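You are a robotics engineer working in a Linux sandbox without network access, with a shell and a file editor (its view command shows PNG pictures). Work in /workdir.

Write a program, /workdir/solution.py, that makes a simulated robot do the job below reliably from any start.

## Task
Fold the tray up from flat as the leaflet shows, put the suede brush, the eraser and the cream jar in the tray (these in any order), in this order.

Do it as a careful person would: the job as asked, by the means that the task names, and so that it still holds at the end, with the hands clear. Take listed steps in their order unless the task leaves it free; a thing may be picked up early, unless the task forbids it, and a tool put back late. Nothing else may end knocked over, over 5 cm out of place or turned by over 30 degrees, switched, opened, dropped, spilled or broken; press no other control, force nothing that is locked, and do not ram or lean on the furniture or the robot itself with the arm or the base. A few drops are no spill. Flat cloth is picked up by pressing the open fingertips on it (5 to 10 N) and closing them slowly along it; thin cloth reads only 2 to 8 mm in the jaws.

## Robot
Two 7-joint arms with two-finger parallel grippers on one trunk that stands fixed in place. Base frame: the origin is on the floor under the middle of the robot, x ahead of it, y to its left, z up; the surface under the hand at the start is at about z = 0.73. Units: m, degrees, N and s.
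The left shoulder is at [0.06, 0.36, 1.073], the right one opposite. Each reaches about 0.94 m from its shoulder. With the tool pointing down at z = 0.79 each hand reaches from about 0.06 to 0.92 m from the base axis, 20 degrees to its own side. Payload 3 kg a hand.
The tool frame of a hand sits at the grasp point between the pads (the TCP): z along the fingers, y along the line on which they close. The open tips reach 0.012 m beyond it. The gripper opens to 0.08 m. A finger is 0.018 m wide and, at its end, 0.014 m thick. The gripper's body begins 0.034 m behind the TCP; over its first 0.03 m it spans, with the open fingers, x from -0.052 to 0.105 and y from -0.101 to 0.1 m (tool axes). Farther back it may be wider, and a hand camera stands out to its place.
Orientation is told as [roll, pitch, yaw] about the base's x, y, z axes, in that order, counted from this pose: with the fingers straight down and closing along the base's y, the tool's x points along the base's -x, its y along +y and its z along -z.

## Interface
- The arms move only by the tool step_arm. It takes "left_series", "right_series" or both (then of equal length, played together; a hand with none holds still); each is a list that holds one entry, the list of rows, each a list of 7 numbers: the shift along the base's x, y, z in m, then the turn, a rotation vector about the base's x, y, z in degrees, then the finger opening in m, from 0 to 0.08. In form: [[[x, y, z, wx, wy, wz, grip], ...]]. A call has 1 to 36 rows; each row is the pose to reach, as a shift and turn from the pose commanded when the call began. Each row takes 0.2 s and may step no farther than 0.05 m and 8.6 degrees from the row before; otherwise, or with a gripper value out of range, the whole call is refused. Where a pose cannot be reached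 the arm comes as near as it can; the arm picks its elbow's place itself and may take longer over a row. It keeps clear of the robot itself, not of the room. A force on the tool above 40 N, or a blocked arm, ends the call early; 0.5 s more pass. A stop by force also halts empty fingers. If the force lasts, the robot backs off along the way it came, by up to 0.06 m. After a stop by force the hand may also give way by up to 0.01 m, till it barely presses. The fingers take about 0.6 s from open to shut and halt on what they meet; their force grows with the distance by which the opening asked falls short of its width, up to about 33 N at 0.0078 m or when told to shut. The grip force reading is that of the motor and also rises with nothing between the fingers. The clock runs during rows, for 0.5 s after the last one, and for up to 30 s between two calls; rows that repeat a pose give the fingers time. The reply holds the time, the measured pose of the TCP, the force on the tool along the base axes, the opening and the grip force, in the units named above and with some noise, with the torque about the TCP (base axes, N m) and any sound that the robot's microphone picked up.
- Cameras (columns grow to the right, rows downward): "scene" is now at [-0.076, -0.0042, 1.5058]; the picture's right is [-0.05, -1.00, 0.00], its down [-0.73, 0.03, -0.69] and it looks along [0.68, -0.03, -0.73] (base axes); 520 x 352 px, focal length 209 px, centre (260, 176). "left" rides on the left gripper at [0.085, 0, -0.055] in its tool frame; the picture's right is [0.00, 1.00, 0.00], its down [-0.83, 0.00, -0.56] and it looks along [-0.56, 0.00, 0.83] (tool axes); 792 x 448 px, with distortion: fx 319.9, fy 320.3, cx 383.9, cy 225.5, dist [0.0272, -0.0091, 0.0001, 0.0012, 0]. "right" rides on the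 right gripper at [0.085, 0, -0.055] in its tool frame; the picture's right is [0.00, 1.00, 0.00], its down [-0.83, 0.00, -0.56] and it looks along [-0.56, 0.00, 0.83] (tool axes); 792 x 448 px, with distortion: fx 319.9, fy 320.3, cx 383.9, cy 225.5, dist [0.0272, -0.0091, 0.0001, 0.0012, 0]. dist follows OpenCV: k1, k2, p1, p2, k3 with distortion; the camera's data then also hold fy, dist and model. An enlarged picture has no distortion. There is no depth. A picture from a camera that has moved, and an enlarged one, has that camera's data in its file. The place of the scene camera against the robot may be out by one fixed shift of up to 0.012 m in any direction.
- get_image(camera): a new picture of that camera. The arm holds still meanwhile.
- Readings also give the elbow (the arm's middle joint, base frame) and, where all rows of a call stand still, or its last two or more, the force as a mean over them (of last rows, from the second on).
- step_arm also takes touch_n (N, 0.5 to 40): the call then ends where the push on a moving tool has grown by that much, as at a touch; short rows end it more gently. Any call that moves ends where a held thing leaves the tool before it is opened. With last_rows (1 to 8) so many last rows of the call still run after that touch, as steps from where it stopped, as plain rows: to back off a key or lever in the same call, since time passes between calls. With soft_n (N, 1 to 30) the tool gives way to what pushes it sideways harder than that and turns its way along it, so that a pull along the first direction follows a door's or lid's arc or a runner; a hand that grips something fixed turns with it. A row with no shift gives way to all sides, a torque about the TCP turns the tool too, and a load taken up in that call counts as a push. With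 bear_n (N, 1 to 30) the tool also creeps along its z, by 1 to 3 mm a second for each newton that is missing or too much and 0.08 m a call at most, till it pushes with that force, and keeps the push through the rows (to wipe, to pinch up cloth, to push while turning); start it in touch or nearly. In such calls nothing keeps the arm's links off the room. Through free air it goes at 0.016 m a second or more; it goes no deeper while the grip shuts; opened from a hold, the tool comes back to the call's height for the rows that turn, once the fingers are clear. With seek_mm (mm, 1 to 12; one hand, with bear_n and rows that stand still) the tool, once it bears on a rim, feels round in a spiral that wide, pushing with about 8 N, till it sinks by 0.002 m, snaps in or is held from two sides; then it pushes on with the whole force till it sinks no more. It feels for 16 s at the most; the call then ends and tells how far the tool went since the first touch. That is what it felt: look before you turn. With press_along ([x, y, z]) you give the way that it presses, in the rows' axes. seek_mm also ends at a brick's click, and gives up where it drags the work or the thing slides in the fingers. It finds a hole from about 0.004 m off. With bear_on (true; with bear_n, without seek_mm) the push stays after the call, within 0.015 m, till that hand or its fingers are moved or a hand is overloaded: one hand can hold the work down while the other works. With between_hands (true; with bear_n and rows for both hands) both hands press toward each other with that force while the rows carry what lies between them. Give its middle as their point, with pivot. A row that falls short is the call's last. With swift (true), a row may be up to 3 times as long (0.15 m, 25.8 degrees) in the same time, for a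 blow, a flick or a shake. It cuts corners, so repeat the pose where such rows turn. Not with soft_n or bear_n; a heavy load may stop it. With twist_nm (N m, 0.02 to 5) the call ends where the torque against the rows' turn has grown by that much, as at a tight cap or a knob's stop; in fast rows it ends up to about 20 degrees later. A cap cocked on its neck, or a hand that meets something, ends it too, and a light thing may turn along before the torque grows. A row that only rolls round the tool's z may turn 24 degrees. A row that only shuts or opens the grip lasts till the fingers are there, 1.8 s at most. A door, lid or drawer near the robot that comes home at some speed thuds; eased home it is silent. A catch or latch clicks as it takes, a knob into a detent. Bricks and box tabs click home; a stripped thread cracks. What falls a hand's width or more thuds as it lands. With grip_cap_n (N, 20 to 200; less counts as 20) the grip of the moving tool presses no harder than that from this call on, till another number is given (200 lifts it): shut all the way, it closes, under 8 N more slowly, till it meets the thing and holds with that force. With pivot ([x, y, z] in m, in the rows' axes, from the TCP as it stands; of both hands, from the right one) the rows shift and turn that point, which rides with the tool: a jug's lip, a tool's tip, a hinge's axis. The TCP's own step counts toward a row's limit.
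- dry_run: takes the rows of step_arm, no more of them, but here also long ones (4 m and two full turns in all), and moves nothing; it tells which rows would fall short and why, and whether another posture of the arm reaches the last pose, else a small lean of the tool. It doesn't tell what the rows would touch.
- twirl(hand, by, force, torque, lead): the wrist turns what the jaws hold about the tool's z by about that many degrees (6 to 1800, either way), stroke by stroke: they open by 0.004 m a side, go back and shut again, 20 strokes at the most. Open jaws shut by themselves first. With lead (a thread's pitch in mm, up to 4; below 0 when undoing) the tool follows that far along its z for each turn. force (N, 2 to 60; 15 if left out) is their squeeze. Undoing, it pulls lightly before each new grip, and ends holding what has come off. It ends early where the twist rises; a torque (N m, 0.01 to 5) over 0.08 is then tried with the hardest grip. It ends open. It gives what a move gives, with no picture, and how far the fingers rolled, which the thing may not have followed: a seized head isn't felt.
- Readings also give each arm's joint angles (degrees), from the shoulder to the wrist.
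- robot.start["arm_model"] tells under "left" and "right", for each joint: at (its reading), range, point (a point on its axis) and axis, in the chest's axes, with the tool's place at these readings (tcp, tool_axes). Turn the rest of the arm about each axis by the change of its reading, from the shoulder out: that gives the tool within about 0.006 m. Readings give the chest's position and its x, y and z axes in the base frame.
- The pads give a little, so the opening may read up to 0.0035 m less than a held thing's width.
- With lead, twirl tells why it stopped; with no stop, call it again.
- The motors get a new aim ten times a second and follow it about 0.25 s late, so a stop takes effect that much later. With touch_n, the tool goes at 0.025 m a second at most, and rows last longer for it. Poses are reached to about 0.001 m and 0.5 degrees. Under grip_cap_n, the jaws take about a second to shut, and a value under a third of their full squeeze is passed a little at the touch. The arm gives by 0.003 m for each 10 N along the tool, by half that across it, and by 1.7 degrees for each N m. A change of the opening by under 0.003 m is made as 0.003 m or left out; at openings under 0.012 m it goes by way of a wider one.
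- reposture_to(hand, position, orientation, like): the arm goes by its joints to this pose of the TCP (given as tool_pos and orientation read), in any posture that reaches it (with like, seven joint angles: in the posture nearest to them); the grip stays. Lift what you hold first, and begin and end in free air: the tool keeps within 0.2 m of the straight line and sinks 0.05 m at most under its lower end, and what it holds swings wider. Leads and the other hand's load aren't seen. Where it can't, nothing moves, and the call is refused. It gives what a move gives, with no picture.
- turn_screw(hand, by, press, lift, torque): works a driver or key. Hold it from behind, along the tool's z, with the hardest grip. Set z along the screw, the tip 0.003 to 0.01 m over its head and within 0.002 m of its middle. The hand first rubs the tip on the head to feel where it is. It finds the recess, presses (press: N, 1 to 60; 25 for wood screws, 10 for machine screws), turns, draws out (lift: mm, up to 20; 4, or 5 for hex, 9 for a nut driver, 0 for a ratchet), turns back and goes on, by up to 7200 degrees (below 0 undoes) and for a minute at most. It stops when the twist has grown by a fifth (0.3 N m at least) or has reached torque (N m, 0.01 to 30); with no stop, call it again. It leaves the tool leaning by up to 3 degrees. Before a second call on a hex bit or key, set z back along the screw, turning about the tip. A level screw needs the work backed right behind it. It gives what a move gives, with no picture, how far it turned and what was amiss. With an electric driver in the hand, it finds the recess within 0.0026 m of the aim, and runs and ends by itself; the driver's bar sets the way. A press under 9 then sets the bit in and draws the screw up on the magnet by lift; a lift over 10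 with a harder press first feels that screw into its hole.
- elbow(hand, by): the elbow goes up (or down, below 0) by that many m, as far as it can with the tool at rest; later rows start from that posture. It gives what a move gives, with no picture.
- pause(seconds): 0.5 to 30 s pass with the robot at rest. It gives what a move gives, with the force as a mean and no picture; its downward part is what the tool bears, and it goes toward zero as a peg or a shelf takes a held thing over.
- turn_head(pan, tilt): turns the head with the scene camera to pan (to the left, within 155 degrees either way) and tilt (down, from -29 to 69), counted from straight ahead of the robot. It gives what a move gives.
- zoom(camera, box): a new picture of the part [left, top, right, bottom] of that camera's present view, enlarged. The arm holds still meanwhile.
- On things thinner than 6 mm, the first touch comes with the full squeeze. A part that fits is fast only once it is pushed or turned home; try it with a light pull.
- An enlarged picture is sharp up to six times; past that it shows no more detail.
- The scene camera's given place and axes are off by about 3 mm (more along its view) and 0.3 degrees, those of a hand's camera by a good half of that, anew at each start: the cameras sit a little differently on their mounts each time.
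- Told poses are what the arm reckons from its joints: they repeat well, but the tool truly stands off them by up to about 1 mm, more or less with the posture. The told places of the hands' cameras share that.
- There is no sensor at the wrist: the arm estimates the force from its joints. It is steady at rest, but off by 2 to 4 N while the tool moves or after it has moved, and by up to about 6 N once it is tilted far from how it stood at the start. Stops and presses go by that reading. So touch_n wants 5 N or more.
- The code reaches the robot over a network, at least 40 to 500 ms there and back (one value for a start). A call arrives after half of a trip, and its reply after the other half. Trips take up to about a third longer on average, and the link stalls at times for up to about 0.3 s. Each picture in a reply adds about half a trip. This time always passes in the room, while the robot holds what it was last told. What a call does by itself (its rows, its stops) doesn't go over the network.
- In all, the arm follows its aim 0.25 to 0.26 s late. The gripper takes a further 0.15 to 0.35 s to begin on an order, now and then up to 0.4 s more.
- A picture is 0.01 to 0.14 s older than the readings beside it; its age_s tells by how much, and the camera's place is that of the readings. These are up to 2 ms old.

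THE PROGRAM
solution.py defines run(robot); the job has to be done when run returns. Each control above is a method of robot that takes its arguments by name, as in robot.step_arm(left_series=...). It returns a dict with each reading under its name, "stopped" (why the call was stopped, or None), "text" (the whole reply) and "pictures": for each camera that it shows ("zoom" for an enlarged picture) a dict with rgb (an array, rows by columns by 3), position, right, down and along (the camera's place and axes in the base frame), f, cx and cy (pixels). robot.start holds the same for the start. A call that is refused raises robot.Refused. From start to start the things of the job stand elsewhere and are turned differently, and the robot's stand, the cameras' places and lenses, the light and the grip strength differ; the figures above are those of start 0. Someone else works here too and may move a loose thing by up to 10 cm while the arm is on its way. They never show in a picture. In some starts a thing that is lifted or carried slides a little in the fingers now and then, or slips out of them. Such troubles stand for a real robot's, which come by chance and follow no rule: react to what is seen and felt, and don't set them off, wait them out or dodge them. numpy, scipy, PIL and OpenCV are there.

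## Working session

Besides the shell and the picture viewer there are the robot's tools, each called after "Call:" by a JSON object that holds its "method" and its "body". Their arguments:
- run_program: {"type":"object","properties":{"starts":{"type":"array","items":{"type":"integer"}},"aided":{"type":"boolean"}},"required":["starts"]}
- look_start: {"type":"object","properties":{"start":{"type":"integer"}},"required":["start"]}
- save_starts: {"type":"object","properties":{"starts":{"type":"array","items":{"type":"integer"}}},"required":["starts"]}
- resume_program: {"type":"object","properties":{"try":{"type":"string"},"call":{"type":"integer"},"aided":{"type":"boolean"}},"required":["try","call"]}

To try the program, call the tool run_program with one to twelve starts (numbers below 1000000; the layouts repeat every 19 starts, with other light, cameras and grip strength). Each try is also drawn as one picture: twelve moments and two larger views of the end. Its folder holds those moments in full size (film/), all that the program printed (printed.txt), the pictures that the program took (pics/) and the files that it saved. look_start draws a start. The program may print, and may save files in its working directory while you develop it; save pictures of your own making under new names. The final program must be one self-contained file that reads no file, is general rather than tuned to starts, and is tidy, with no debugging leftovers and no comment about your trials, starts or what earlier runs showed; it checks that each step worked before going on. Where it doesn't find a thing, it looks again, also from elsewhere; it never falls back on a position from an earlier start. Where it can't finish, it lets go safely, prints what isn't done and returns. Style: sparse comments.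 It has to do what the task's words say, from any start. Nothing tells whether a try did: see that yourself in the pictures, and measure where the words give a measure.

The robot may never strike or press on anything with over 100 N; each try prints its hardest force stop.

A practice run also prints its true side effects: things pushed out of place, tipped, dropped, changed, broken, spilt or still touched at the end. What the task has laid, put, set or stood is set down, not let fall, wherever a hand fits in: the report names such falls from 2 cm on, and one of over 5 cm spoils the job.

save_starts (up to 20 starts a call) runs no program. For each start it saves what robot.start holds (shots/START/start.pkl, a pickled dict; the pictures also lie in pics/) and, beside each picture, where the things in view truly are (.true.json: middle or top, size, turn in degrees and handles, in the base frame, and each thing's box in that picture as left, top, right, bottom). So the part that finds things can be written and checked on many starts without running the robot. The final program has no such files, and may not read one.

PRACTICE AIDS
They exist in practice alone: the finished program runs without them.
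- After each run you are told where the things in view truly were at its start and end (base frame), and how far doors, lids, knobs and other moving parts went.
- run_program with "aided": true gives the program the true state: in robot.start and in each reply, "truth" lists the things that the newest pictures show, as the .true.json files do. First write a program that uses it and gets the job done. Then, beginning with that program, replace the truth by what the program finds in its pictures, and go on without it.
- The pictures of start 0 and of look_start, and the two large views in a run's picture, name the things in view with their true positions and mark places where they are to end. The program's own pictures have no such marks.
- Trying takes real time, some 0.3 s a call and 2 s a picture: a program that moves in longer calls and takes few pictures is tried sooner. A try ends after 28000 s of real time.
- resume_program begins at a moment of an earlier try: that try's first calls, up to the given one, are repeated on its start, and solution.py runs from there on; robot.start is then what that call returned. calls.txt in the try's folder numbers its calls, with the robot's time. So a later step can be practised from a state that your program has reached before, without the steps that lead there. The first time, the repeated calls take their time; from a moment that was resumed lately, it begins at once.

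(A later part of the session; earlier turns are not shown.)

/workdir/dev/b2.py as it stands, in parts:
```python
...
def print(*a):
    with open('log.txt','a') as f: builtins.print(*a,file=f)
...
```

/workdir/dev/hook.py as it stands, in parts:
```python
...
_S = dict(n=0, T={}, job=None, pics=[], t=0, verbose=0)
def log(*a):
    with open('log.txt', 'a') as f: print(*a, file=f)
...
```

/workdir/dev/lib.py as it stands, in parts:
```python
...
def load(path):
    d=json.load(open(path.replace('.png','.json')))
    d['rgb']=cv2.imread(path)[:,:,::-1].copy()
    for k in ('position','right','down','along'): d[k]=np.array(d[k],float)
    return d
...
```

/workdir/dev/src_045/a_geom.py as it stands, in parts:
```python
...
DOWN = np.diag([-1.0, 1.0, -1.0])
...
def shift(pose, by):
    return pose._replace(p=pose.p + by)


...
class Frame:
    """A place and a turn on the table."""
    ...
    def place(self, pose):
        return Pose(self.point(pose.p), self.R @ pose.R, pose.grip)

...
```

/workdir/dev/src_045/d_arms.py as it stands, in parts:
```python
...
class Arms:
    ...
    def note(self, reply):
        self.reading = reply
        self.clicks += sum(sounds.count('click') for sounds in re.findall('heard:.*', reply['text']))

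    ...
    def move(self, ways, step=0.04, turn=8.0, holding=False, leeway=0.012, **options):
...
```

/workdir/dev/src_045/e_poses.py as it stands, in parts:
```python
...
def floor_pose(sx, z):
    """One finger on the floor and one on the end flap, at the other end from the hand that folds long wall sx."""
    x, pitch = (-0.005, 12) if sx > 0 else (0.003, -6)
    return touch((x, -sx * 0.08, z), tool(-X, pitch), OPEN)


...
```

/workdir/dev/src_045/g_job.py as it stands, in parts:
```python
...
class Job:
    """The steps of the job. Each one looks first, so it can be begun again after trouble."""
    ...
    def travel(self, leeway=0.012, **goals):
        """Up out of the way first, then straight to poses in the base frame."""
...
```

```bash
cd /workdir; cat dev/mk.sh dev/hook.py dev/j1.py dev/sum.sh dev/sh2.py dev/v5.py dev/v10.py dev/x1.py; ls; ls tries 2>/dev/null | tail -30
```

```text
#!/bin/sh
# usage: mk.sh ['python settings']  (dev build) | mk.sh final
cd /workdir
if [ "$1" = final ]; then cat src/*.py > solution.py; else cat src/*.py dev/hook.py $2 > solution.py; printf '%s\n' "$1" >> solution.py; fi
python3 -c "import ast;ast.parse(open('solution.py').read())" && python3 -c "import solution"


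# ---- dev overlay ----
import pickle as _pk, traceback as _tb, time as _time
_S = dict(n=0, T={}, job=None, pics=[], t=0, verbose=0)
def log(*a):
    with open('log.txt', 'a') as f: print(*a, file=f)
def _true():
    t = _S['T'].get('tray')
    return Frame(*t['centre'][:2], wrap(t['yaw'] - 90)) if t else None
def _angles():
    T = _S['T']; t = T.get('tray')
    if not t: return ''
    swap = {'l': 'r', 'r': 'l', 'f': 'b', 'b': 'f'} if sind(t['yaw']) > 0 else {}
    out = {}
    for n, v in T.items():
        if 'now' in v and abs(v['now']) > 2.5:
            k = ''.join(swap.get(w[0], w[0]) if w in ('left', 'right', 'front', 'back') else w[0] for w in n.split()[1:])
            out[k] = v['now']
    return ' '.join('%s=%.0f' % kv for kv in sorted(out.items()))
class _Robot:
    def __init__(s, r):
        s.r = r; s.start = r.start; s.Refused = r.Refused; s.note(r.start)
    def note(s, r):
        for t in r.get('truth') or []: _S['T'][t['name']] = t
        _S['t'] = r.get('time', _S['t'])
    def __getattr__(s, name):
        def call(**kw):
            r = getattr(s.r, name)(**kw); _S['n'] += 1; s.note(r)
            if 'left_joint angles' in r: _S.setdefault('J', []).append((_S['n'], _S.get('step'), {h: (r[h + '_joint angles'], r[h + '_tool_pos'], r[h + '_orientation'], r[h + '_wrist_force'], r[h + '_elbow']) for h in ('left', 'right')}))
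            if r.get('stopped'): log('  #%d STOP' % _S['n'], r['stopped'].replace('(the readings are from after the stop)', '').replace('; the commanded pose is now the measured one', '').replace('the force on the tool passed its limit at', 'FORCE'))
            for l in r['text'].split('\n'):
                if 'out of reach' in l or 'heard' in l: log('  #%d' % _S['n'], l[:200])
            if name in ('get_image', 'zoom'):
                for c in r['pictures'].values():
                    c['n'] = _S['n']
                    _S['pics'].append(dict(n=_S['n'], cam={k: v for k, v in c.items() if k != 'rgb'}, truth=r.get('truth')))
            return r
        return call
def _wrap(owner, name, after=None, before=None):
    f = getattr(owner, name) if not isinstance(owner, dict) else owner[name]
    def g(*a, **k):
        if before: before(*a, **k)
        r = f(*a, **k)
        if after: after(r, *a, **k)
        return r
    if isinstance(owner, dict): owner[name] = g
    else: setattr(owner, name, g)
def _fmt(f): return '(%.3f %.3f %.1f)' % (*f.origin[:2], f.yaw)
def _found(r, cam, near, shape, radius, turn):
    t = _true(); f, q = r
    if _S['pics']: _S['pics'][-1].update(near=(*near.origin[:2], near.yaw), walls=dict(shape.walls), closed=set(shape.closed), tucked=set(shape.tucked), radius=radius, turn=turn)
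    err = ' err %s %.1f' % (np.round(t.local(f.origin)[:2] * 1000).astype(int), f.yaw - t.yaw) if t else ''
    log('  #%d find r%.2f %s q%.3f%s | %s' % (cam.get('n', 0), radius, _fmt(f), q, err, _angles()))
_wrap(globals(), 'find_tray', _found)
_fl = []
_wrap(globals(), 'flutes', lambda r, *a: _fl.append(r))
_wrap(globals(), 'best_angle', lambda r, *a: log('     angle', r, 'amp %.3f med %.3f' % (max(_fl), np.median(_fl))), lambda *a: _fl.clear())
_wrap(Room, 'spot', lambda r, s, *a: log('  spot', _fmt(r), 'edge', _fmt(s.edge)))
def _moved(r, s, ways, *a, **k):
    if _S['verbose'] and _S['job'].tray:
        t = _true() or _S['job'].tray
        log('    #%d' % _S['n'], *['%s%s F%s w%.0f' % (h[0], np.round(t.local(s.pose(h).p + TIP * s.pose(h).R[:, 2]) * 1000).astype(int), np.round(s.reading[h + '_wrist_force']).astype(int), s.pose(h).grip * 1000) for h in ways], '|', _angles(), _fmt(t))
_wrap(Arms, 'move', _moved)
_wrap(Arms, 'wait', lambda r, s, t: log('    #%d dwelt' % _S['n'], _angles()))
_wrap(Job, '__init__', lambda r, s, *a: _S.update(job=s))
_wrap(Job, 'calibrate', lambda r, s, h: log('  calib', h, np.round(s.arms.camera_shift[h] * 1000, 1)))
def _item(r, cam, colour, name, allowed):
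    t = _S['T'].get(name)
    if r:
        f = Frame(*t['centre'][:2], t['yaw']) if t else r.frame
        log('  #%d %s %s base %.2f err %s %.0f' % (cam.get('n', 0), name, _fmt(r.frame), r.base, np.round(f.local(r.frame.origin)[:2] * 1000).astype(int), wrap(r.frame.yaw - f.yaw)), t and (t['centre'][2], t.get('tilt')))
_wrap(globals(), 'find_item', _item)
_wrap(Job, 'choose_grasp', lambda r, s, n: log('  grasp', np.round(r.p, 3), 'heading %.0f' % heading(r.R), 'tilt %.0f' % np.degrees(np.arccos(-r.R[2, 2])), r.grip))
_wrap(Job, 'choose_slot', lambda r, s, *a: log('  slot', np.round(r.p, 3), 'heading %.0f' % heading(r.R)))
def items_only(robot):
    job = Job(robot); job.walls.update({1: 90, -1: 90}); job.closed |= {1, -1}
    job.survey()
    log(attempt(job, job.fetch_tray))
    for name in ITEMS: log(attempt(job, job.put, name))
class _Done(Exception): pass
def _step(name):
    f = getattr(Job, name)
    def g(s, *a):
        log('#%d t=%.0f == %s %s' % (_S['n'], _S['t'], name, a))
        if (name, *a) == STOP_AT: raise _Done
        _S['verbose'] = name in VERBOSE; _S['step'] = (name, *a)
        try: return f(s, *a)
        except Exception as e:
            log('  #%d TROUBLE' % _S['n'], repr(e)[:160], '|', _angles())
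            if STRICT: raise _Done
            raise
    setattr(Job, name, g)
for _n in ('survey', 'prepare', 'long_wall', 'ears', 'end_wall', 'fetch_tray', 'put', 'check'):
    if hasattr(Job, _n): _step(_n)
STOP_AT = None; VERBOSE = (); STRICT = False; MAIN = run
def run(robot):
    t0 = _time.process_time()
    try: MAIN(_Robot(robot))
    except _Done: pass
    except Exception: log(_tb.format_exc())
    log('#%d t=%.0f cpu=%.0f END' % (_S['n'], _S['t'], _time.process_time() - t0), _angles())
    _pk.dump(_S['pics'], open('pics.pkl', 'wb')); _pk.dump(_S.get('J'), open('joints.pkl', 'wb'))
    if _S['job'] and _S['job'].room: np.save('height.npy', _S['job'].room.height.astype(np.float16))
import pickle,sys,numpy as np
np.set_printoptions(precision=3,suppress=True,linewidth=200)
d='runs/'+sys.argv[1].replace('_','_start'); a,b=map(int,sys.argv[2:4])
for n,step,J in pickle.load(open(d+'/joints.pkl','rb')):
    if a<=n<=b:
        print(n,*['%s q%s p%s e%s'%(h[0],np.round(J[h][0]).astype(int),np.round(J[h][1],2),np.round(J[h][4],2)) for h in J])
# usage: sum.sh N  (summary of last N runs)
for d in $(ls -d runs/*/ | tail -${1:-1}); do echo "== $d"; grep -E "TROUBLE|STOP|reach|END|Error|error|spot|calib|heard" $d/log.txt | grep -v -E "as was asked|held thing left the tool$|calib|click, click" | sed "s,| [bfl][wb][=e].*,," | cut -c1-${2:-170}; cat $d/printed.txt | head -5; done
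import sys; sys.path.insert(0,'dev')
from v5 import *
cols=int(sys.argv[1]); w=int(sys.argv[2]); ims=[]
for a in sys.argv[3:]:
    run,ns=a.split(':'); ns=[int(n) for n in ns.split(',')]
    for p,c in cams(run):
        if p['n'] in ns:
            im=cv2.resize(c['rgb'][:,:,::-1],None,fx=w/792,fy=w/792,interpolation=cv2.INTER_AREA)
            cv2.putText(im,'%s #%d'%(run,p['n']),(3,14),0,0.45,(0,255,255),1); ims.append(im)
while len(ims)%cols: ims.append(ims[0]*0)
cv2.imwrite('dev/t.png',np.vstack([np.hstack(ims[i:i+cols]) for i in range(0,len(ims),cols)]))
import sys,glob,pickle,cv2,numpy as np
sys.path.insert(0,'.'); sys.path.insert(0,'dev')
from lib import load
import solution as S
def cams(run):
    run=run.replace("_","_start") if "_" in run and "start" not in run else run
    d=(glob.glob('runs/%s/'%run)+glob.glob('runs/%s*/'%run))[0]
    P=pickle.load(open(d+'pics.pkl','rb')); fs=[f for f in sorted(glob.glob(d+'pics/*.png')) if '/000_' not in f]
    assert len(P)==len(fs),(len(P),len(fs))
    for p,f in zip(P,fs):
        c=dict(p['cam']); c['rgb']=cv2.imread(f)[:,:,::-1].copy(); c['file']=f
        yield p,c
def true(p):
    t=[t for t in p['truth'] or [] if t['name']=='tray']
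    return S.Frame(*t[0]['centre'][:2],S.wrap(t[0]['yaw']-90)) if t else None
if __name__=='__main__':
    ims=[]
    for run,sel in (('038',(166,171,182)),('039',(2,5,6))):
        for p,c in cams(run):
            if p['n'] in sel:
                t=true(p); g=S.grid(np.arange(0.11,-0.11,-0.0006),np.arange(0.16,-0.16,-0.0006),0.0605)
                o=S.sample(c,c['rgb'],t.point(g)); ims.append(o[:,:,::-1]); print(p['n'],t.local(c['position']).round(3))
    cv2.imwrite('dev/t.png',np.vstack([np.hstack(ims[:3]),np.hstack(ims[3:])]))
import sys; sys.path.insert(0,'dev')
from v5 import *
import see_only as N
# item finder on all right-camera pictures: misses and bad finds
for run in sys.argv[1:]:
    L=list(cams(run)); wood=S.table_colour(L[1][1]); st={n:[0,0,0] for n in N.ITEMS}; last={}
    for p,c in L:
        for t in p['truth'] or []: last[t['name']]=t
        if 'right' not in c['file'] or len(p.get('closed',(1,2)))<2: continue
        col=N.colours(c)-wood
        for name in N.ITEMS:
            t=[t for t in p['truth'] or [] if t['name']==name]
            r=N.find_item(c,col,name,lambda q:True)
            T=last.get(name); held=T and T['centre'][2]>0.78
            if held: continue
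            if r:
                f=N.Frame(*T['centre'][:2],T['yaw']) if T else N.Frame(0,0)
                e=f.local(r.frame.origin)[:2]*1000; a=0 if name=='cream jar' else N.wrap(r.frame.yaw-f.yaw)
                d=np.linalg.norm(c['position'][:2]-f.origin[:2])
                st[name][0]+=1
                if np.hypot(*e)>(6 if d<0.04 else 20) or abs(a)>(5 if d<0.04 else 25): st[name][1]+=1; print(run,p['n'],name,'err',e.round(),round(a),'d %.2f'%d,'base',r.base,T and T['centre'])
            elif t:
                px=N.project(c,np.array(t[0]['centre']))
                if 80<px[0]<712 and 50<px[1]<270: st[name][2]+=1; print(run,p['n'],name,'MISS',px.round(),'h %.2f'%(c['position'][2]-0.73))
    print(run,st)
def x1(robot):
    job = Job(robot); a = job.arms
    job.tray = Frame(0.407, 0.218, 5.2); job.walls[1] = 92
    def show(tag):
        r = a.reading
        log(tag, '#%d' % _S['n'], 'L', np.round(r['left_wrist_force']).astype(int), np.round(r['left_joint angles']).astype(int), np.round(job.tray.local(a.pose('left').p) * 1000, 1), 'R', np.round(r['right_wrist_force']).astype(int), np.round(r['right_joint angles']).astype(int), np.round(r['right_elbow'], 2), _angles(), _fmt(_true() or job.tray))
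        if r['stopped']: log(r['text'])
    _wrap(Arms, 'note', lambda r, s, reply: show(''))
    show('')
    sx = -1; hook, holder = 'right', 'left'
    for lo, hi in ((92, 130), (132, 150)):
        job.go(hook, *[hook_pose(sx, angle) for angle in steps(lo, hi, 2)], step=0.008)
dev
pics
runs
shots
solution.py
src
start0
```

```bash
cd /workdir; cat > dev/j2.py <<'E'
import pickle,sys,glob,numpy as np
np.set_printoptions(precision=2,suppress=True,linewidth=220)
for d in sorted(glob.glob('runs/%s_*/'%sys.argv[1])):
    J=pickle.load(open(d+'joints.pkl','rb'))
    print(d)
    for h in ('left','right'):
        out=[];last=None
        for n,step,j in J:
            if step!=last:
                out.append('%s:%d/%d'%(''.join(str(s)[:2] for s in step) if step else '',j[h][0][0],j[h][0][2])); last=step
        Q=np.array([j[h][0] for n,s,j in J])
        print('  ',h[0],' '.join(out[:11]),'| max',np.abs(Q).max(0).round().astype(int),'q2min',Q[:,1].min().round())
E
python3 dev/j2.py 045; python3 dev/j1.py 045_4 1 60 | cut -c1-200
```

```text
runs/045_start1/
   l su:10/2 pr:12/3 lo1:-6/27 lo-1:-33/25 ea1:-25/41 ea-1:-34/51 en-1:-31/42 en1:-30/41 fe:-9/26 ch:-21/12 fe:-21/13 | max [ 68  52  83 162  44 104  77] q2min -18.0
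   r su:6/7 pr:8/11 lo1:7/11 lo-1:8/32 ea1:-19/61 ea-1:12/27 en-1:-4/41 en1:43/-4 fe:28/17 ch:32/8 fe:42/16 | max [ 50  65  61 148 116 116 111] q2min -14.0
runs/045_start10/
   l su:11/2 pr:6/0 lo1:-34/40 lo-1:-75/51 | max [126  48 144 156  76 104  92] q2min -48.0
   r su:7/6 pr:16/15 lo1:15/16 lo-1:25/26 | max [ 49  49  26 137  89 104  99] q2min -5.0
runs/045_start12/
   l su:7/6 pr:7/6 lo1:-7/22 lo-1:-30/16 ea1:-21/31 ea-1:-31/45 en-1:-23/36 en1:-22/35 fe:0/15 ch:-13/2 fe:-14/0 | max [ 62  47  80 165  38 104  83] q2min -16.0
   r su:7/6 pr:12/12 lo1:10/12 lo-1:16/26 ea1:-9/54 ea-1:2/36 en-1:1/37 en1:25/12 fe:13/26 ch:25/19 fe:43/24 | max [ 44  58  54 144 104 108  96] q2min -11.0
runs/045_start13/
   l su:7/5 pr:-3/0 lo1:-27/21 lo-1:-54/19 ea1:-55/21 ea-1:-114/98 en-1:-56/39 en1:-52/40 fe:-118/102 ch:-82/64 fe:-81/64 | max [150  51 131 166  72 104 141] q2min -51.0
   r su:12/0 pr:28/13 lo1:64/-23 lo-1:56/-7 ea1:40/21 ea-1:45/16 en-1:47/3 en1:61/-9 fe:49/10 ch:39/6 fe:16/0 | max [ 81  61  26 132  52 107 119] q2min 5.0
runs/045_start14/
   l su:14/-1 pr:16/1 lo1:9/9 lo-1:-6/1 ea1:3/10 ea-1:0/16 en-1:-15/31 en1:-18/34 fe:4/7 ch:1/4 fe:-2/-1 | max [ 27  61  45 150  34 104  95] q2min -17.0
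   r su:7/6 pr:7/8 lo1:6/9 lo-1:14/21 ea1:-16/52 ea-1:-5/38 en-1:-3/30 en1:29/3 fe:18/19 ch:14/15 fe:36/22 | max [ 36  62  53 148 103 109  83] q2min -15.0
runs/045_start17/
   l su:10/3 pr:7/1 lo1:0/11 lo-1:-18/2 ea1:-18/2 ea-1:-11/20 en-1:-29/36 en1:-29/36 fe:-6/10 ch:-3/9 fe:-3/9 | max [ 41  58  50 150  32 104  91] q2min -18.0
   r su:4/9 pr:10/15 lo1:10/15 lo-1:15/23 ea1:-4/48 ea-1:3/38 en-1:11/27 en1:28/10 fe:16/26 ch:10/21 fe:4/17 | max [ 37  68  49 142  85 104 112] q2min -10.0
runs/045_start18/
   l su:6/7 pr:-3/3 lo1:-21/18 lo-1:-75/43 ea1:-73/41 ea-1:-71/60 en-1:-80/58 en1:-73/57 fe:-46/42 ch:-51/40 fe:-56/34 | max [106  58  85 159  66 104 105] q2min -21.0
   r su:13/0 pr:28/11 lo1:51/-12 lo-1:47/-1 ea1:26/32 ea-1:35/24 en-1:43/7 en1:60/-11 fe:50/7 ch:35/4 fe:38/8 | max [ 70  71  32 129  45 107 119] q2min 2.0
runs/045_start4/
   l su:8/4 pr:4/3 lo1:-48/56 lo-1:-139/115 | max [139  49 148 164  84 104  95] q2min -49.0
   r su:7/6 pr:16/15 lo1:15/16 lo-1:25/28 | max [ 51  42  29 137  93 104 107] q2min -5.0
runs/045_start6/
   l su:13/0 pr:10/-2 lo1:-3/13 lo-1:-26/8 ea1:-16/21 ea-1:-30/37 en-1:-25/35 en1:-28/35 fe:-15/17 ch:-19/8 fe:-19/8 | max [ 49  45  60 165  38 104 111] q2min -16.0
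   r su:6/7 pr:13/14 lo1:12/15 lo-1:19/27 ea1:-1/50 ea-1:9/36 en-1:5/34 en1:38/5 fe:27/21 ch:25/17 fe:10/11 | max [ 45  61  50 141  95 108  94] q2min -9.0
runs/045_start7/
   l su:9/4 pr:0/-1 lo1:-20/19 lo-1:-43/13 ea1:-45/14 ea-1:-51/50 en-1:-49/42 en1:-49/41 fe:-35/28 ch:-34/24 fe:-41/15 | max [ 95  48  92 162  43 104  96] q2min -18.0
   r su:12/1 pr:24/12 lo1:40/-2 lo-1:40/6 ea1:24/33 ea-1:28/25 en-1:31/14 en1:48/-1 fe:33/19 ch:30/10 fe:37/13 | max [ 64  62  33 131  55 108 119] q2min -0.0
runs/045_start8/
   l su:8/5 pr:5/3 lo1:-17/29 lo-1:-48/29 ea1:-42/48 ea-1:-46/56 en-1:-56/51 en1:-49/46 fe:-35/37 ch:-39/23 fe:-39/23 | max [ 92  57  93 159  53 104  91] q2min -16.0
   r su:7/5 pr:14/13 lo1:13/14 lo-1:19/28 ea1:0/51 ea-1:28/22 en-1:9/35 en1:50/-3 fe:37/15 ch:37/8 fe:15/2 | max [ 56  55  52 142  98 107 103] q2min -9.0
runs/045_start9/
   l su:8/5 pr:2/0 lo1:-27/30 lo-1:-54/28 ea1:-43/40 ea-1:-52/54 en-1:-55/46 en1:-55/45 fe:-36/31 ch:-36/25 fe:-36/25 | max [ 91  54  86 160  48 104  83] q2min -18.0
   r su:9/4 pr:19/14 lo1:31/3 lo-1:35/13 ea1:15/39 ea-1:22/29 en-1:26/20 en1:43/2 fe:29/22 ch:26/16 fe:11/10 | max [ 57  63  40 136  71 108 119] q2min -4.0
1 l q[  9  11   5 101   0  73  14] p[0.64 0.22 1.09] e[0.2  0.33 1.37] r q[  7  11   7 101   0  73  14] p[ 0.64 -0.22  1.09] e[ 0.2  -0.33  1.37]
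4 l q[  8  25   5  85   5 104  13] p[0.6  0.22 1.06] e[0.26 0.32 1.33] r q[  6  25   7  85   5 104  13] p[ 0.6  -0.22  1.06] e[ 0.26 -0.33  1.33]
7 l q[  4  11   3 127  -2  61  -3] p[0.53 0.3  0.92] e[0.2  0.34 1.37] r q[ 16  -5  16 137   2  48  31] p[ 0.47 -0.1   0.99] e[ 0.1  -0.32  1.4 ]
9 l q[ -8  22   8 140  -9  19 -95] p[0.54 0.35 0.79] e[0.25 0.38 1.34] r q[ 16  -5  16 137   2  48  31] p[ 0.47 -0.1   0.99] e[ 0.1  -0.32  1.4 ]
11 l q[ -7  29   6 138 -11  14 -93] p[0.54 0.35 0.75] e[0.28 0.38 1.31] r q[ 16  -5  16 137   2  48  31] p[ 0.47 -0.1   0.99] e[ 0.1  -0.32  1.4 ]
12 l q[ -7  30   5 137 -11  14 -93] p[0.54 0.35 0.75] e[0.29 0.38 1.31] r q[ 16  -5  16 137   2  48  31] p[ 0.47 -0.1   0.99] e[ 0.1  -0.32  1.4 ]
13 l q[ -7  30   5 137 -11  14 -93] p[0.54 0.35 0.74] e[0.29 0.38 1.31] r q[ 16  -5  16 137   2  48  31] p[ 0.47 -0.1   0.99] e[ 0.1  -0.32  1.4 ]
14 l q[ -1  21  -1 161 -10  -2 -82] p[0.4  0.36 0.75] e[0.25 0.37 1.34] r q[ 16  -5  16 137   2  48  31] p[ 0.47 -0.1   0.99] e[ 0.1  -0.32  1.4 ]
15 l q[ -2  21  -1 162 -10  -3 -82] p[0.4  0.36 0.75] e[0.25 0.37 1.34] r q[ 16  -5  16 137   2  48  31] p[ 0.47 -0.1   0.99] e[ 0.1  -0.32  1.4 ]
16 l q[ -5  13   2 164 -10   2 -82] p[0.4  0.36 0.78] e[0.21 0.37 1.36] r q[ 16  -5  16 137   2  48  31] p[ 0.47 -0.1   0.99] e[ 0.1  -0.32  1.4 ]
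17 l q[-18  -8  25 150   7  56   2] p[0.41 0.31 0.92] e[0.1  0.34 1.4 ] r q[ 16  -5  16 137   2  48  31] p[ 0.47 -0.1   0.99] e[ 0.1  -0.32  1.4 ]
19 l q[-14  12  10 158 -12  10 -79] p[0.44 0.36 0.79] e[0.21 0.38 1.36] r q[ 16  -5  16 137   2  48  31] p[ 0.47 -0.1   0.99] e[ 0.1  -0.32  1.4 ]
21 l q[ -9  22   4 155 -21   3 -72] p[0.44 0.36 0.75] e[0.25 0.39 1.34] r q[ 16  -5  16 137   2  48  31] p[ 0.47 -0.1   0.99] e[ 0.1  -0.32  1.4 ]
22 l q[ -8  23   3 155 -22   2 -72] p[0.44 0.37 0.75] e[0.26 0.39 1.33] r q[ 16  -5  16 137   2  48  31] p[ 0.47 -0.1   0.99] e[ 0.1  -0.32  1.4 ]
23 l q[ -8  23   3 155 -22   2 -72] p[0.44 0.37 0.75] e[0.26 0.39 1.33] r q[ 16  -5  16 137   2  48  31] p[ 0.47 -0.1   0.99] e[ 0.1  -0.32  1.4 ]
24 l q[ -5  21  -1 159 -24  -1 -72] p[0.41 0.36 0.75] e[0.25 0.38 1.34] r q[ 16  -5  16 137   2  48  31] p[ 0.47 -0.1   0.99] e[ 0.1  -0.32  1.4 ]
25 l q[-13  14   7 162 -22   4 -74] p[0.41 0.36 0.78] e[0.21 0.38 1.36] r q[ 16  -5  16 137   2  48  31] p[ 0.47 -0.1   0.99] e[ 0.1  -0.32  1.39]
26 l q[-30  -9  38 150   9  56   0] p[0.41 0.31 0.92] e[0.1  0.32 1.39] r q[ 16  -5  16 137   2  48  31] p[ 0.47 -0.1   0.99] e[ 0.1  -0.32  1.4 ]
28 l q[-25  12  18 161 -25   8 -70] p[0.42 0.36 0.79] e[0.2  0.4  1.37] r q[ 16  -5  16 137   2  48  31] p[ 0.47 -0.1   0.99] e[ 0.1  -0.32  1.39]
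30 l q[-12  21   3 157 -36   2 -60] p[0.42 0.36 0.75] e[0.25 0.4  1.34] r q[ 16  -5  16 137   2  48  31] p[ 0.47 -0.1   0.99] e[ 0.1  -0.32  1.4 ]
31 l q[-11  22   2 157 -37   1 -60] p[0.42 0.36 0.75] e[0.25 0.39 1.33] r q[ 16  -5  16 137   2  48  31] p[ 0.47 -0.1   0.99] e[ 0.1  -0.32  1.4 ]
32 l q[-11  22   2 157 -37   1 -60] p[0.42 0.36 0.75] e[0.25 0.39 1.33] r q[ 16  -5  16 137   2  48  31] p[ 0.47 -0.1   0.99] e[ 0.1  -0.32  1.4 ]
33 l q[-10  22   0 158 -38   0 -61] p[0.41 0.36 0.75] e[0.25 0.39 1.34] r q[ 16  -5  16 137   2  48  31] p[ 0.47 -0.1   0.99] e[ 0.1  -0.32  1.4 ]
34 l q[-21  15  12 161 -33   6 -66] p[0.41 0.36 0.78] e[0.21 0.4  1.36] r q[ 16  -5  16 137   2  48  31] p[ 0.47 -0.1   0.99] e[ 0.1  -0.32  1.39]
35 l q[-48 -12  56 150  14  57  -4] p[0.41 0.31 0.92] e[0.09 0.3  1.39] r q[ 16  -5  16 137   2  48  31] p[ 0.47 -0.1   0.99] e[ 0.1  -0.32  1.39]
37 l q[-60 -14  37 143  11  48 -32] p[0.47 0.54 0.99] e[0.1  0.33 1.4 ] r q[ 34  28  24 110  26  32  99] p[0.41 0.22 0.93] e[ 0.22 -0.21  1.32]
39 l q[-60 -14  37 143  11  48 -32] p[0.47 0.54 0.99] e[0.1  0.33 1.4 ] r q[36 42 24 82 -1 70 55] p[0.42 0.22 0.92] e[ 0.26 -0.17  1.26]
41 l q[-44 -21  58 154  56  59  41] p[0.41 0.22 0.93] e[0.06 0.26 1.38] r q[ 15  -5  17 137   2  48  31] p[ 0.47 -0.1   0.99] e[ 0.1  -0.32  1.39]
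43 l q[-46  -8  66 145  16  57   9] p[0.42 0.22 0.92] e[0.11 0.3  1.39] r q[ 15  -5  17 137   2  48  31] p[ 0.47 -0.1   0.99] e[ 0.1  -0.32  1.39]
45 l q[-48 -12  56 149  15  57  -3] p[0.42 0.31 0.92] e[0.1  0.3  1.39] r q[ 15  -5  17 137   2  48  31] p[ 0.47 -0.1   0.99] e[ 0.1  -0.32  1.39]
47 l q[-44  37  48 128 -20  53 -68] p[0.51 0.29 0.8 ] e[0.27 0.48 1.29] r q[ 50  34  15 122 -47  26 104] p[0.29 0.16 0.77] e[ 0.2  -0.16  1.29]
48 l q[-44  36  48 128 -20  53 -67] p[0.51 0.29 0.8 ] e[0.27 0.48 1.29] r q[ 50  38  15 120 -51  26 106] p[0.29 0.16 0.75] e[ 0.21 -0.15  1.27]
49 l q[-44  36  48 128 -20  53 -67] p[0.51 0.29 0.8 ] e[0.27 0.48 1.29] r q[ 51  40  14 119 -52  25 107] p[0.29 0.16 0.74] e[ 0.21 -0.14  1.26]
50 l q[-43  39  45 131 -24  48 -65] p[0.49 0.29 0.77] e[0.28 0.49 1.28] r q[ 51  40  14 119 -52  25 107] p[0.29 0.16 0.74] e[ 0.21 -0.14  1.26]
51 l q[-43  39  45 131 -24  48 -65] p[0.49 0.29 0.77] e[0.28 0.49 1.28] r q[ 50  37  15 120 -50  26 106] p[0.29 0.16 0.76] e[ 0.21 -0.15  1.28]
52 l q[-43  39  45 131 -24  48 -65] p[0.49 0.29 0.77] e[0.28 0.49 1.28] r q[ 39  37  16 116 -44  27  89] p[0.4  0.14 0.78] e[ 0.24 -0.18  1.28]
53 l q[-43  40  45 131 -24  48 -65] p[0.49 0.29 0.76] e[0.28 0.49 1.28] r q[ 41  41  13 114 -47  24  92] p[0.4  0.14 0.75] e[ 0.25 -0.17  1.26]
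54 l q[-43  40  45 131 -24  48 -65] p[0.49 0.29 0.76] e[0.28 0.49 1.28] r q[ 41  41  13 114 -47  24  92] p[0.4  0.14 0.75] e[ 0.25 -0.17  1.26]
55 l q[-59  28  51 157 -25   7 -73] p[0.44 0.29 0.79] e[0.21 0.49 1.33] r q[ 42  42  13 113 -47  24  91] p[0.4  0.14 0.75] e[ 0.25 -0.17  1.26]
57 l q[-54  27  45 161 -26   1 -72] p[0.42 0.3  0.78] e[0.22 0.48 1.33] r q[ 42  42  13 113 -47  24  91] p[0.4  0.14 0.75] e[ 0.25 -0.17  1.26]
59 l q[-50  27  40 162 -27  -2 -72] p[0.41 0.3  0.77] e[0.23 0.48 1.32] r q[ 42  42  13 113 -47  24  91] p[0.4  0.14 0.75] e[ 0.25 -0.17  1.26]
60 l q[-49  27  39 162 -27  -3 -72] p[0.41 0.3  0.77] e[0.23 0.48 1.32] r q[ 42  42  13 113 -47  24  91] p[0.4  0.14 0.75] e[ 0.25 -0.17  1.26]
```

```bash
cd /workdir; sed -n 30,70p runs/045_start4/calls.txt | cut -c1-110; grep -n "==" runs/045_start4/log.txt; python3 dev/j1.py 045_4 68 92 | cut -c1-200
cat > dev/x1.py <<'E'
def x1(robot):
    job = Job(robot); a = job.arms
    like = [6, 4, 5, 121, 0, 55, 12]
    def show(tag):
        r = a.reading
        log(tag, '#%d t=%.1f' % (_S['n'], r['time']), 'L', np.round(r['left_joint angles']).astype(int), r['left_tool_pos'], r['left_orientation'], r['left_elbow'], np.round(a.aim['left'].p, 4), r['left_wrist_force'])
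    show('')
    pose = a.aim['left']
    angles = Rotation.from_matrix(pose.R @ DOWN).as_euler('xyz', degrees=True)
    a.note(robot.reposture_to(hand='left', position=pose.p.tolist(), orientation=angles.tolist(), like=like))
    show('re'); log(a.reading['text'])
    a.move({'left': [shift(pose, 0.02 * Z)] * 3}); show('up')
    a.move({'left': [pose] * 3}); show('back')
    job.tray = Frame(0.42, 0.22, 0)
    job.travel(left=job.tray.place(floor_pose(-1, 0.06))); show('floor')
E
```

```text
30 49.2 s step_arm
31 50.4 s step_arm
32 52.0 s step_arm
33 53.4 s step_arm
34 54.5 s step_arm
35 58.3 s step_arm
36 58.4 s get_image
37 61.6 s step_arm
38 61.7 s get_image
39 64.6 s step_arm
40 64.6 s get_image
41 67.7 s step_arm
42 67.8 s get_image
43 70.7 s step_arm
44 70.7 s get_image
45 72.4 s step_arm
46 72.5 s get_image
47 76.4 s step_arm
48 77.1 s step_arm
49 78.7 s step_arm
50 80.7 s step_arm
51 82.2 s step_arm
52 83.6 s step_arm
53 86.8 s step_arm
54 88.4 s step_arm
55 95.2 s step_arm
56 95.2 s get_image
57 100.4 s step_arm
58 100.5 s get_image
59 103.2 s step_arm
60 104.2 s step_arm
61 105.2 s step_arm
62 106.1 s step_arm
63 113.7 s pause
64 115.8 s step_arm
65 117.1 s step_arm
66 118.9 s step_arm
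67 122.2 s step_arm
68 122.3 s get_image
69 125.1 s step_arm
70 125.2 s get_image
1:#0 t=0 == survey ()
6:#6 t=4 == prepare ()
55:#44 t=71 == long_wall (1,)
86:#68 t=122 == long_wall (-1,)
101:#79 t=145 == long_wall (-1,)
106:#82 t=149 == long_wall (-1,)
121:#93 t=174 == long_wall (-1,)
69 l q[-139   24  116  142  -27   52   -3] p[0.47 0.54 0.99] e[0.04 0.48 1.38] r q[ 25  31  29 101  -1  64  48] p[0.42 0.13 0.91] e[ 0.25 -0.23  1.3 ]
71 l q[-139   24  116  142  -27   52   -3] p[0.47 0.54 0.99] e[0.04 0.48 1.38] r q[ 46  35  17 124 -89  25  47] p[0.29 0.15 0.77] e[ 0.21 -0.17  1.29]
72 l q[-127  -22  148  156   52   18  -24] p[0.4  0.3  0.76] e[0.2  0.24 1.34] r q[ 46  35  17 124 -89  25  47] p[0.29 0.15 0.77] e[ 0.21 -0.17  1.29]
73 l q[-121  -27  145  153   63   21  -32] p[0.4  0.3  0.75] e[0.21 0.21 1.32] r q[ 46  35  17 124 -89  25  47] p[0.29 0.15 0.77] e[ 0.21 -0.17  1.29]
74 l q[-121  -27  145  153   64   20  -33] p[0.4  0.3  0.75] e[0.21 0.21 1.32] r q[ 46  35  17 124 -89  25  47] p[0.29 0.15 0.77] e[ 0.21 -0.17  1.29]
75 l q[-121  -27  145  153   64   20  -33] p[0.4  0.3  0.75] e[0.21 0.21 1.32] r q[ 46  40  15 119 -93  24  48] p[0.32 0.15 0.74] e[ 0.23 -0.16  1.26]
76 l q[-122  -27  145  153   65   20  -33] p[0.4  0.3  0.75] e[0.21 0.21 1.32] r q[ 44  35  16 121 -87  24  42] p[0.33 0.15 0.77] e[ 0.22 -0.17  1.29]
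77 l q[-122  -27  145  153   65   20  -33] p[0.4  0.3  0.75] e[0.21 0.21 1.32] r q[ 44  35  16 121 -87  24  42] p[0.33 0.15 0.77] e[ 0.22 -0.17  1.29]
78 l q[-122  -27  145  153   65   20  -33] p[0.4  0.3  0.75] e[0.21 0.21 1.32] r q[ 44  35  16 121 -87  24  42] p[0.33 0.15 0.77] e[ 0.22 -0.17  1.29]
79 l q[-122  -27  145  153   65   20  -33] p[0.4  0.3  0.75] e[0.21 0.21 1.32] r q[ 44  35  16 121 -87  24  42] p[0.33 0.15 0.77] e[ 0.22 -0.17  1.29]
80 l q[-73 -45  96 156  69  52 -33] p[0.4  0.3  0.83] e[0.07 0.12 1.29] r q[ 39  23  22 127 -71  25  27] p[0.33 0.15 0.86] e[ 0.19 -0.21  1.33]
81 l q[-73 -45  96 156  69  52 -33] p[0.4  0.3  0.83] e[0.07 0.12 1.29] r q[ 39  22  23 128 -70  25  26] p[0.33 0.15 0.86] e[ 0.19 -0.22  1.34]
82 l q[-64 -47  83 158  61  58 -30] p[0.4  0.3  0.88] e[0.04 0.12 1.3 ] r q[ 39  22  22 128 -70  25  26] p[0.33 0.15 0.86] e[ 0.19 -0.22  1.34]
83 l q[-99 -36  73 141  41  59 -54] p[0.47 0.54 0.99] e[0.17 0.21 1.34] r q[ 25  31  28 102   0  63  48] p[0.42 0.13 0.92] e[ 0.25 -0.23  1.31]
85 l q[-99 -36  73 141  41  59 -54] p[0.47 0.54 0.99] e[0.16 0.21 1.34] r q[ 46  35  16 123 -90  24  46] p[0.3  0.14 0.77] e[ 0.21 -0.17  1.29]
86 l q[-90 -47 117 151  81  45 -40] p[0.4  0.3  0.76] e[0.14 0.1  1.26] r q[ 46  35  16 123 -90  24  46] p[0.3  0.14 0.76] e[ 0.21 -0.17  1.29]
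87 l q[-92 -49 120 150  84  45 -41] p[0.4  0.3  0.75] e[0.14 0.1  1.25] r q[ 46  35  16 123 -90  24  46] p[0.3  0.14 0.76] e[ 0.21 -0.17  1.29]
88 l q[-92 -49 120 150  84  45 -41] p[0.4  0.3  0.75] e[0.14 0.1  1.25] r q[ 46  35  16 123 -90  24  46] p[0.3  0.14 0.77] e[ 0.21 -0.17  1.29]
89 l q[-93 -49 120 150  84  45 -42] p[0.4  0.3  0.75] e[0.14 0.1  1.25] r q[ 46  41  14 118 -93  22  47] p[0.33 0.15 0.74] e[ 0.23 -0.16  1.26]
90 l q[-93 -49 120 150  84  45 -41] p[0.4  0.3  0.75] e[0.14 0.1  1.25] r q[ 43  35  16 121 -86  22  38] p[0.35 0.15 0.78] e[ 0.23 -0.18  1.29]
91 l q[-93 -49 120 150  84  45 -41] p[0.4  0.3  0.75] e[0.14 0.1  1.25] r q[ 43  35  16 121 -86  22  38] p[0.35 0.15 0.78] e[ 0.23 -0.18  1.29]
92 l q[-93 -49 120 150  84  45 -41] p[0.4  0.3  0.75] e[0.14 0.1  1.25] r q[ 43  35  16 121 -86  22  38] p[0.35 0.15 0.78] e[ 0.23 -0.18  1.29]
```

```bash
cd /workdir; sh dev/mk.sh "MAIN=x1; STRICT=True" dev/x1.py; python3 dev/j1.py 045_4 61 68 | cut -c1-100
```

```text
61 l q[-48  27  38 162 -27  -4 -72] p[0.41 0.3  0.77] e[0.23 0.48 1.32] r q[ 42  42  13 113 -47  24 
62 l q[-47  28  38 162 -27  -4 -72] p[0.41 0.3  0.76] e[0.24 0.48 1.32] r q[ 42  42  13 113 -47  24 
63 l q[-47  28  38 162 -27  -4 -72] p[0.41 0.3  0.76] e[0.24 0.48 1.32] r q[ 42  42  13 113 -47  24 
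64 l q[-62  28  56 152 -21  23 -71] p[0.44 0.3  0.8 ] e[0.21 0.49 1.33] r q[ 42  42  13 113 -47  24 
65 l q[-95  23  93 154 -12  36 -74] p[0.44 0.3  0.88] e[0.13 0.48 1.37] r q[ 42  42  13 113 -47  24 
66 l q[-95  23  93 154 -12  36 -74] p[0.44 0.3  0.88] e[0.13 0.48 1.37] r q[ 35  26  21 119 -35  34 
67 l q[-123   13  128  151   -8   56   18] p[0.41 0.31 0.92] e[0.1  0.41 1.39] r q[ 11  -4  22 136  
```

Call:
{"method": "resume_program", "body": {"try": "045_start4", "call": 69, "aided": true}}

```text
start 4: the program ran to its end; ended at 135 s after 4 calls; force stops 1, the hardest at 51 N; side effects: none; picture: runs/046_start4/film.png
truly, at the start (base frame, m): tray middle [0.501, 0.215, 0.731], turned 78.0 degrees; suede brush middle [0.506, -0.241, 0.755], turned -106.0 degrees; tray inside top [0.497, 0.216, 0.733], turned 78.0 degrees; eraser middle [0.581, -0.268, 0.75], turned -117.0 degrees; cream jar middle [0.663, -0.298, 0.76], turned -110.0 degrees; tray front wall middle [0.6, 0.195, 0.731], turned to 0.0 degrees (shut 90.0, open 0.0); tray leaflet middle [0.808, 0.157, 0.863], turned -72.0 degrees; tray left front ear middle [0.569, 0.056, 0.731], turned to 0.0 degrees (shut 90.0, open 0.0); tray right front ear middle [0.628, 0.334, 0.731], turned to 0.0 degrees (shut 90.0, open 0.0); tray left outer wall middle [0.472, 0.076, 0.731], turned to 0.0 degrees (shut 90.0, open 0.0); tray right outer wall middle [0.531, 0.355, 0.731], turned to 0.0 degrees (shut 90.0, open 0.0); tray left wall top middle [0.465, 0.044, 0.731], turned to 0.0 degrees (shut 90.0, open 0.0); small black work board middle [0.576, -0.266, 0.735], turned -110.0 degrees; tray back wall middle [0.403, 0.236, 0.731], turned to 0.0 degrees (shut 90.0, open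 0.0); tray right wall top middle [0.537, 0.387, 0.731], turned to 0.0 degrees (shut 90.0, open 0.0); tray left inner wall middle [0.459, 0.013, 0.731], turned to 0.0 degrees (shut 90.0, open 0.0)
truly, at the end (base frame, m): tray middle [0.399, 0.221, 0.732], turned 94.0 degrees; suede brush middle [0.506, -0.241, 0.755], turned -106.0 degrees; tray inside top [0.395, 0.221, 0.733], turned 94.0 degrees; eraser middle [0.581, -0.268, 0.75], turned -117.0 degrees; cream jar middle [0.663, -0.298, 0.76], turned -110.0 degrees; tray right front ear middle [0.473, 0.366, 0.759], turned to -20.5 degrees (shut 90.0, open 0.0); tray right outer wall middle [0.39, 0.363, 0.732], turned to 0.0 degrees (shut 90.0, open 0.0); tray front wall middle [0.471, 0.226, 0.761], turned to 89.1 degrees (shut 90.0, open 0.0); tray right wall top middle [0.387, 0.395, 0.732], turned to 0.1 degrees (shut 90.0, open 0.0); tray left front ear middle [0.492, 0.087, 0.759], turned to -20.5 degrees (shut 90.0, open 0.0); tray right inner wall middle [0.385, 0.427, 0.732], turned to -0.0 degrees (shut 90.0, open 0.0); tray left outer wall middle [0.409, 0.079, 0.732], turned to -0.0 degrees (shut 90.0, open 0.0); tray left wall top middle [0.411, 0.047, 0.732], turned to 0.0 degrees (shut 90.0, open 0.0); tray right back ear middle [0.291, 0.356, 0.732], turned to 0.0 degrees (shut 90.0, open 0.0); tray left inner wall middle [0.414, 0.015, 0.732], turned to -0.0 degrees (shut 90.0, open 0.0); tray back wall middle [0.299, 0.214, 0.732], turned to 1.3 degrees (shut 90.0, open 0.0)
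truly, parts that move: tray front wall turns from 90 (shut) to 0 (open) degrees: 0 at the start, 0 to 151 on the way, 89.1 at the end; tray left front ear turns from 90 (shut) to 0 (open) degrees: 0 at the start, -44.8 to 0 on the way, -20.5 at the end; tray right front ear turns from 90 (shut) to 0 (open) degrees: 0 at the start, -44.8 to 0 on the way, -20.5 at the end; tray left outer wall turns from 90 (shut) to 0 (open) degrees: 0 at the start, 0 to 1 on the way, -0 at the end; tray right outer wall turns from 90 (shut) to 0 (open) degrees: 0 at the start, 0 to 0 on the way, 0 at the end; tray left wall top turns from 90 (shut) to 0 (open) degrees: 0 at the start, 0 to 0 on the way, 0 at the end; tray back wall turns from 90 (shut) to 0 (open) degrees: 0 at the start, -0.9 to 1.3 on the way, 1.3 at the end; tray right wall top turns from 90 (shut) to 0 (open) degrees: 0 at the start, 0 to 0.1 on the way, 0.1 at the end
```

```bash
cd /workdir; cut -c1-260 runs/046_start4/log.txt; tail -5 runs/046_start4/calls.txt
```

```text
 #0 t=125.1 L [-139   24  116  142  -27   52   -3] [0.4706, 0.5416, 0.9918] [-0.2, 0.0, 0.3] [0.038, 0.4781, 1.3772] [0.4706 0.5416 0.9918] [0.2, -0.7, 0.5]
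re #1 t=130.1 L [  1 -12 -25 143  -7  47 -18] [0.4703, 0.5414, 0.9916] [-0.1, -0.1, 0.5] [0.0689, 0.3952, 1.398] [0.4706 0.5416 0.9918] [1.9, -0.7, 0.3]
time: 130.1
left_tool_pos: [0.4703, 0.5414, 0.9916]
left_orientation: [-0.1, -0.1, 0.5]
left_wrist_force: [1.9, -0.7, 0.3]
left_wrist_torque: [0.18, 0.12, 0.02]
left_gripper_width: 0.0799
left_grasp_force: 0.0
left_joint angles: [1.4, -11.8, -25.3, 143.4, -6.6, 47.4, -18.5]
left_elbow: [0.0689, 0.3952, 1.398]
right_tool_pos: [0.4186, 0.133, 0.9149]
right_orientation: [-0.2, 19.1, 4.2]
right_wrist_force: [-0.1, -0.2, 1.1]
right_wrist_torque: [0.35, -0.04, -0.25]
right_gripper_width: 0.0799
right_grasp_force: 0.0
right_joint angles: [25.3, 31.3, 28.7, 101.5, -0.6, 63.6, 48.1]
right_elbow: [0.248, -0.2281, 1.3048]
chest position: [-0.0, -0.0001, 1.073]
chest axes: [[1.0, 0.0, -0.0001], [0.0, 1.0, 0.0], [0.0001, 0.0, 1.0]]
head pan, tilt: [2.4, 50.7]
up #2 t=131.3 L [  1 -14 -25 142  -7  51 -18] [0.4702, 0.5414, 1.0115] [-0.1, -0.1, 0.5] [0.058, 0.395, 1.398] [0.4706 0.5416 1.0118] [-0.6, -0.2, -1.0]
back #3 t=132.4 L [  1 -12 -25 143  -6  48 -18] [0.4704, 0.5417, 0.9918] [-0.1, -0.1, 0.5] [0.0701, 0.3948, 1.3981] [0.4706 0.5416 0.9918] [0.8, -0.8, 0.6]
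  #4 STOP stopped in row 10 (left hand): FORCE 51 N  (hand on the other arm)
Traceback (most recent call last):
  File "solution.py", line 1305, in run
    try: MAIN(_Robot(robot))
         ~~~~^^^^^^^^^^^^^^^
  File "solution.py", line 1325, in x1
    job.travel(left=job.tray.place(floor_pose(-1, 0.06))); show('floor')
    ~~~~~~~~~~^^^^^^^^^^^^^^^^^^^^^^^^^^^^^^^^^^^^^^^^^^^
  File "solution.py", line 733, in travel
    (self.arms.pass_by if len(ways) == 2 else self.arms.move)(ways, leeway=leeway)
    ~~~~~~~~~~~~~~~~~~~~~~~~~~~~~~~~~~~~~~~~~~~~~~~~~~~~~~~~~^^^^^^^^^^^^^^^^^^^^^
  File "solution.py", line 1250, in g
    r = f(*a, **k)
  File "solution.py", line 560, in move
    raise Trouble(stopped)
<run_path>.Trouble: stopped in row 10 (left hand): the force on the tool passed its limit at 51 N (the readings are from after the stop) (hand on the other arm); the commanded pose is now the measured one

#4 t=135 cpu=0 END bw=89 lbe=-20 rbe=-20
69 125.1 s step_arm
70 130.1 s reposture_to
71 131.3 s step_arm
72 132.4 s step_arm
73 135.0 s step_arm
```

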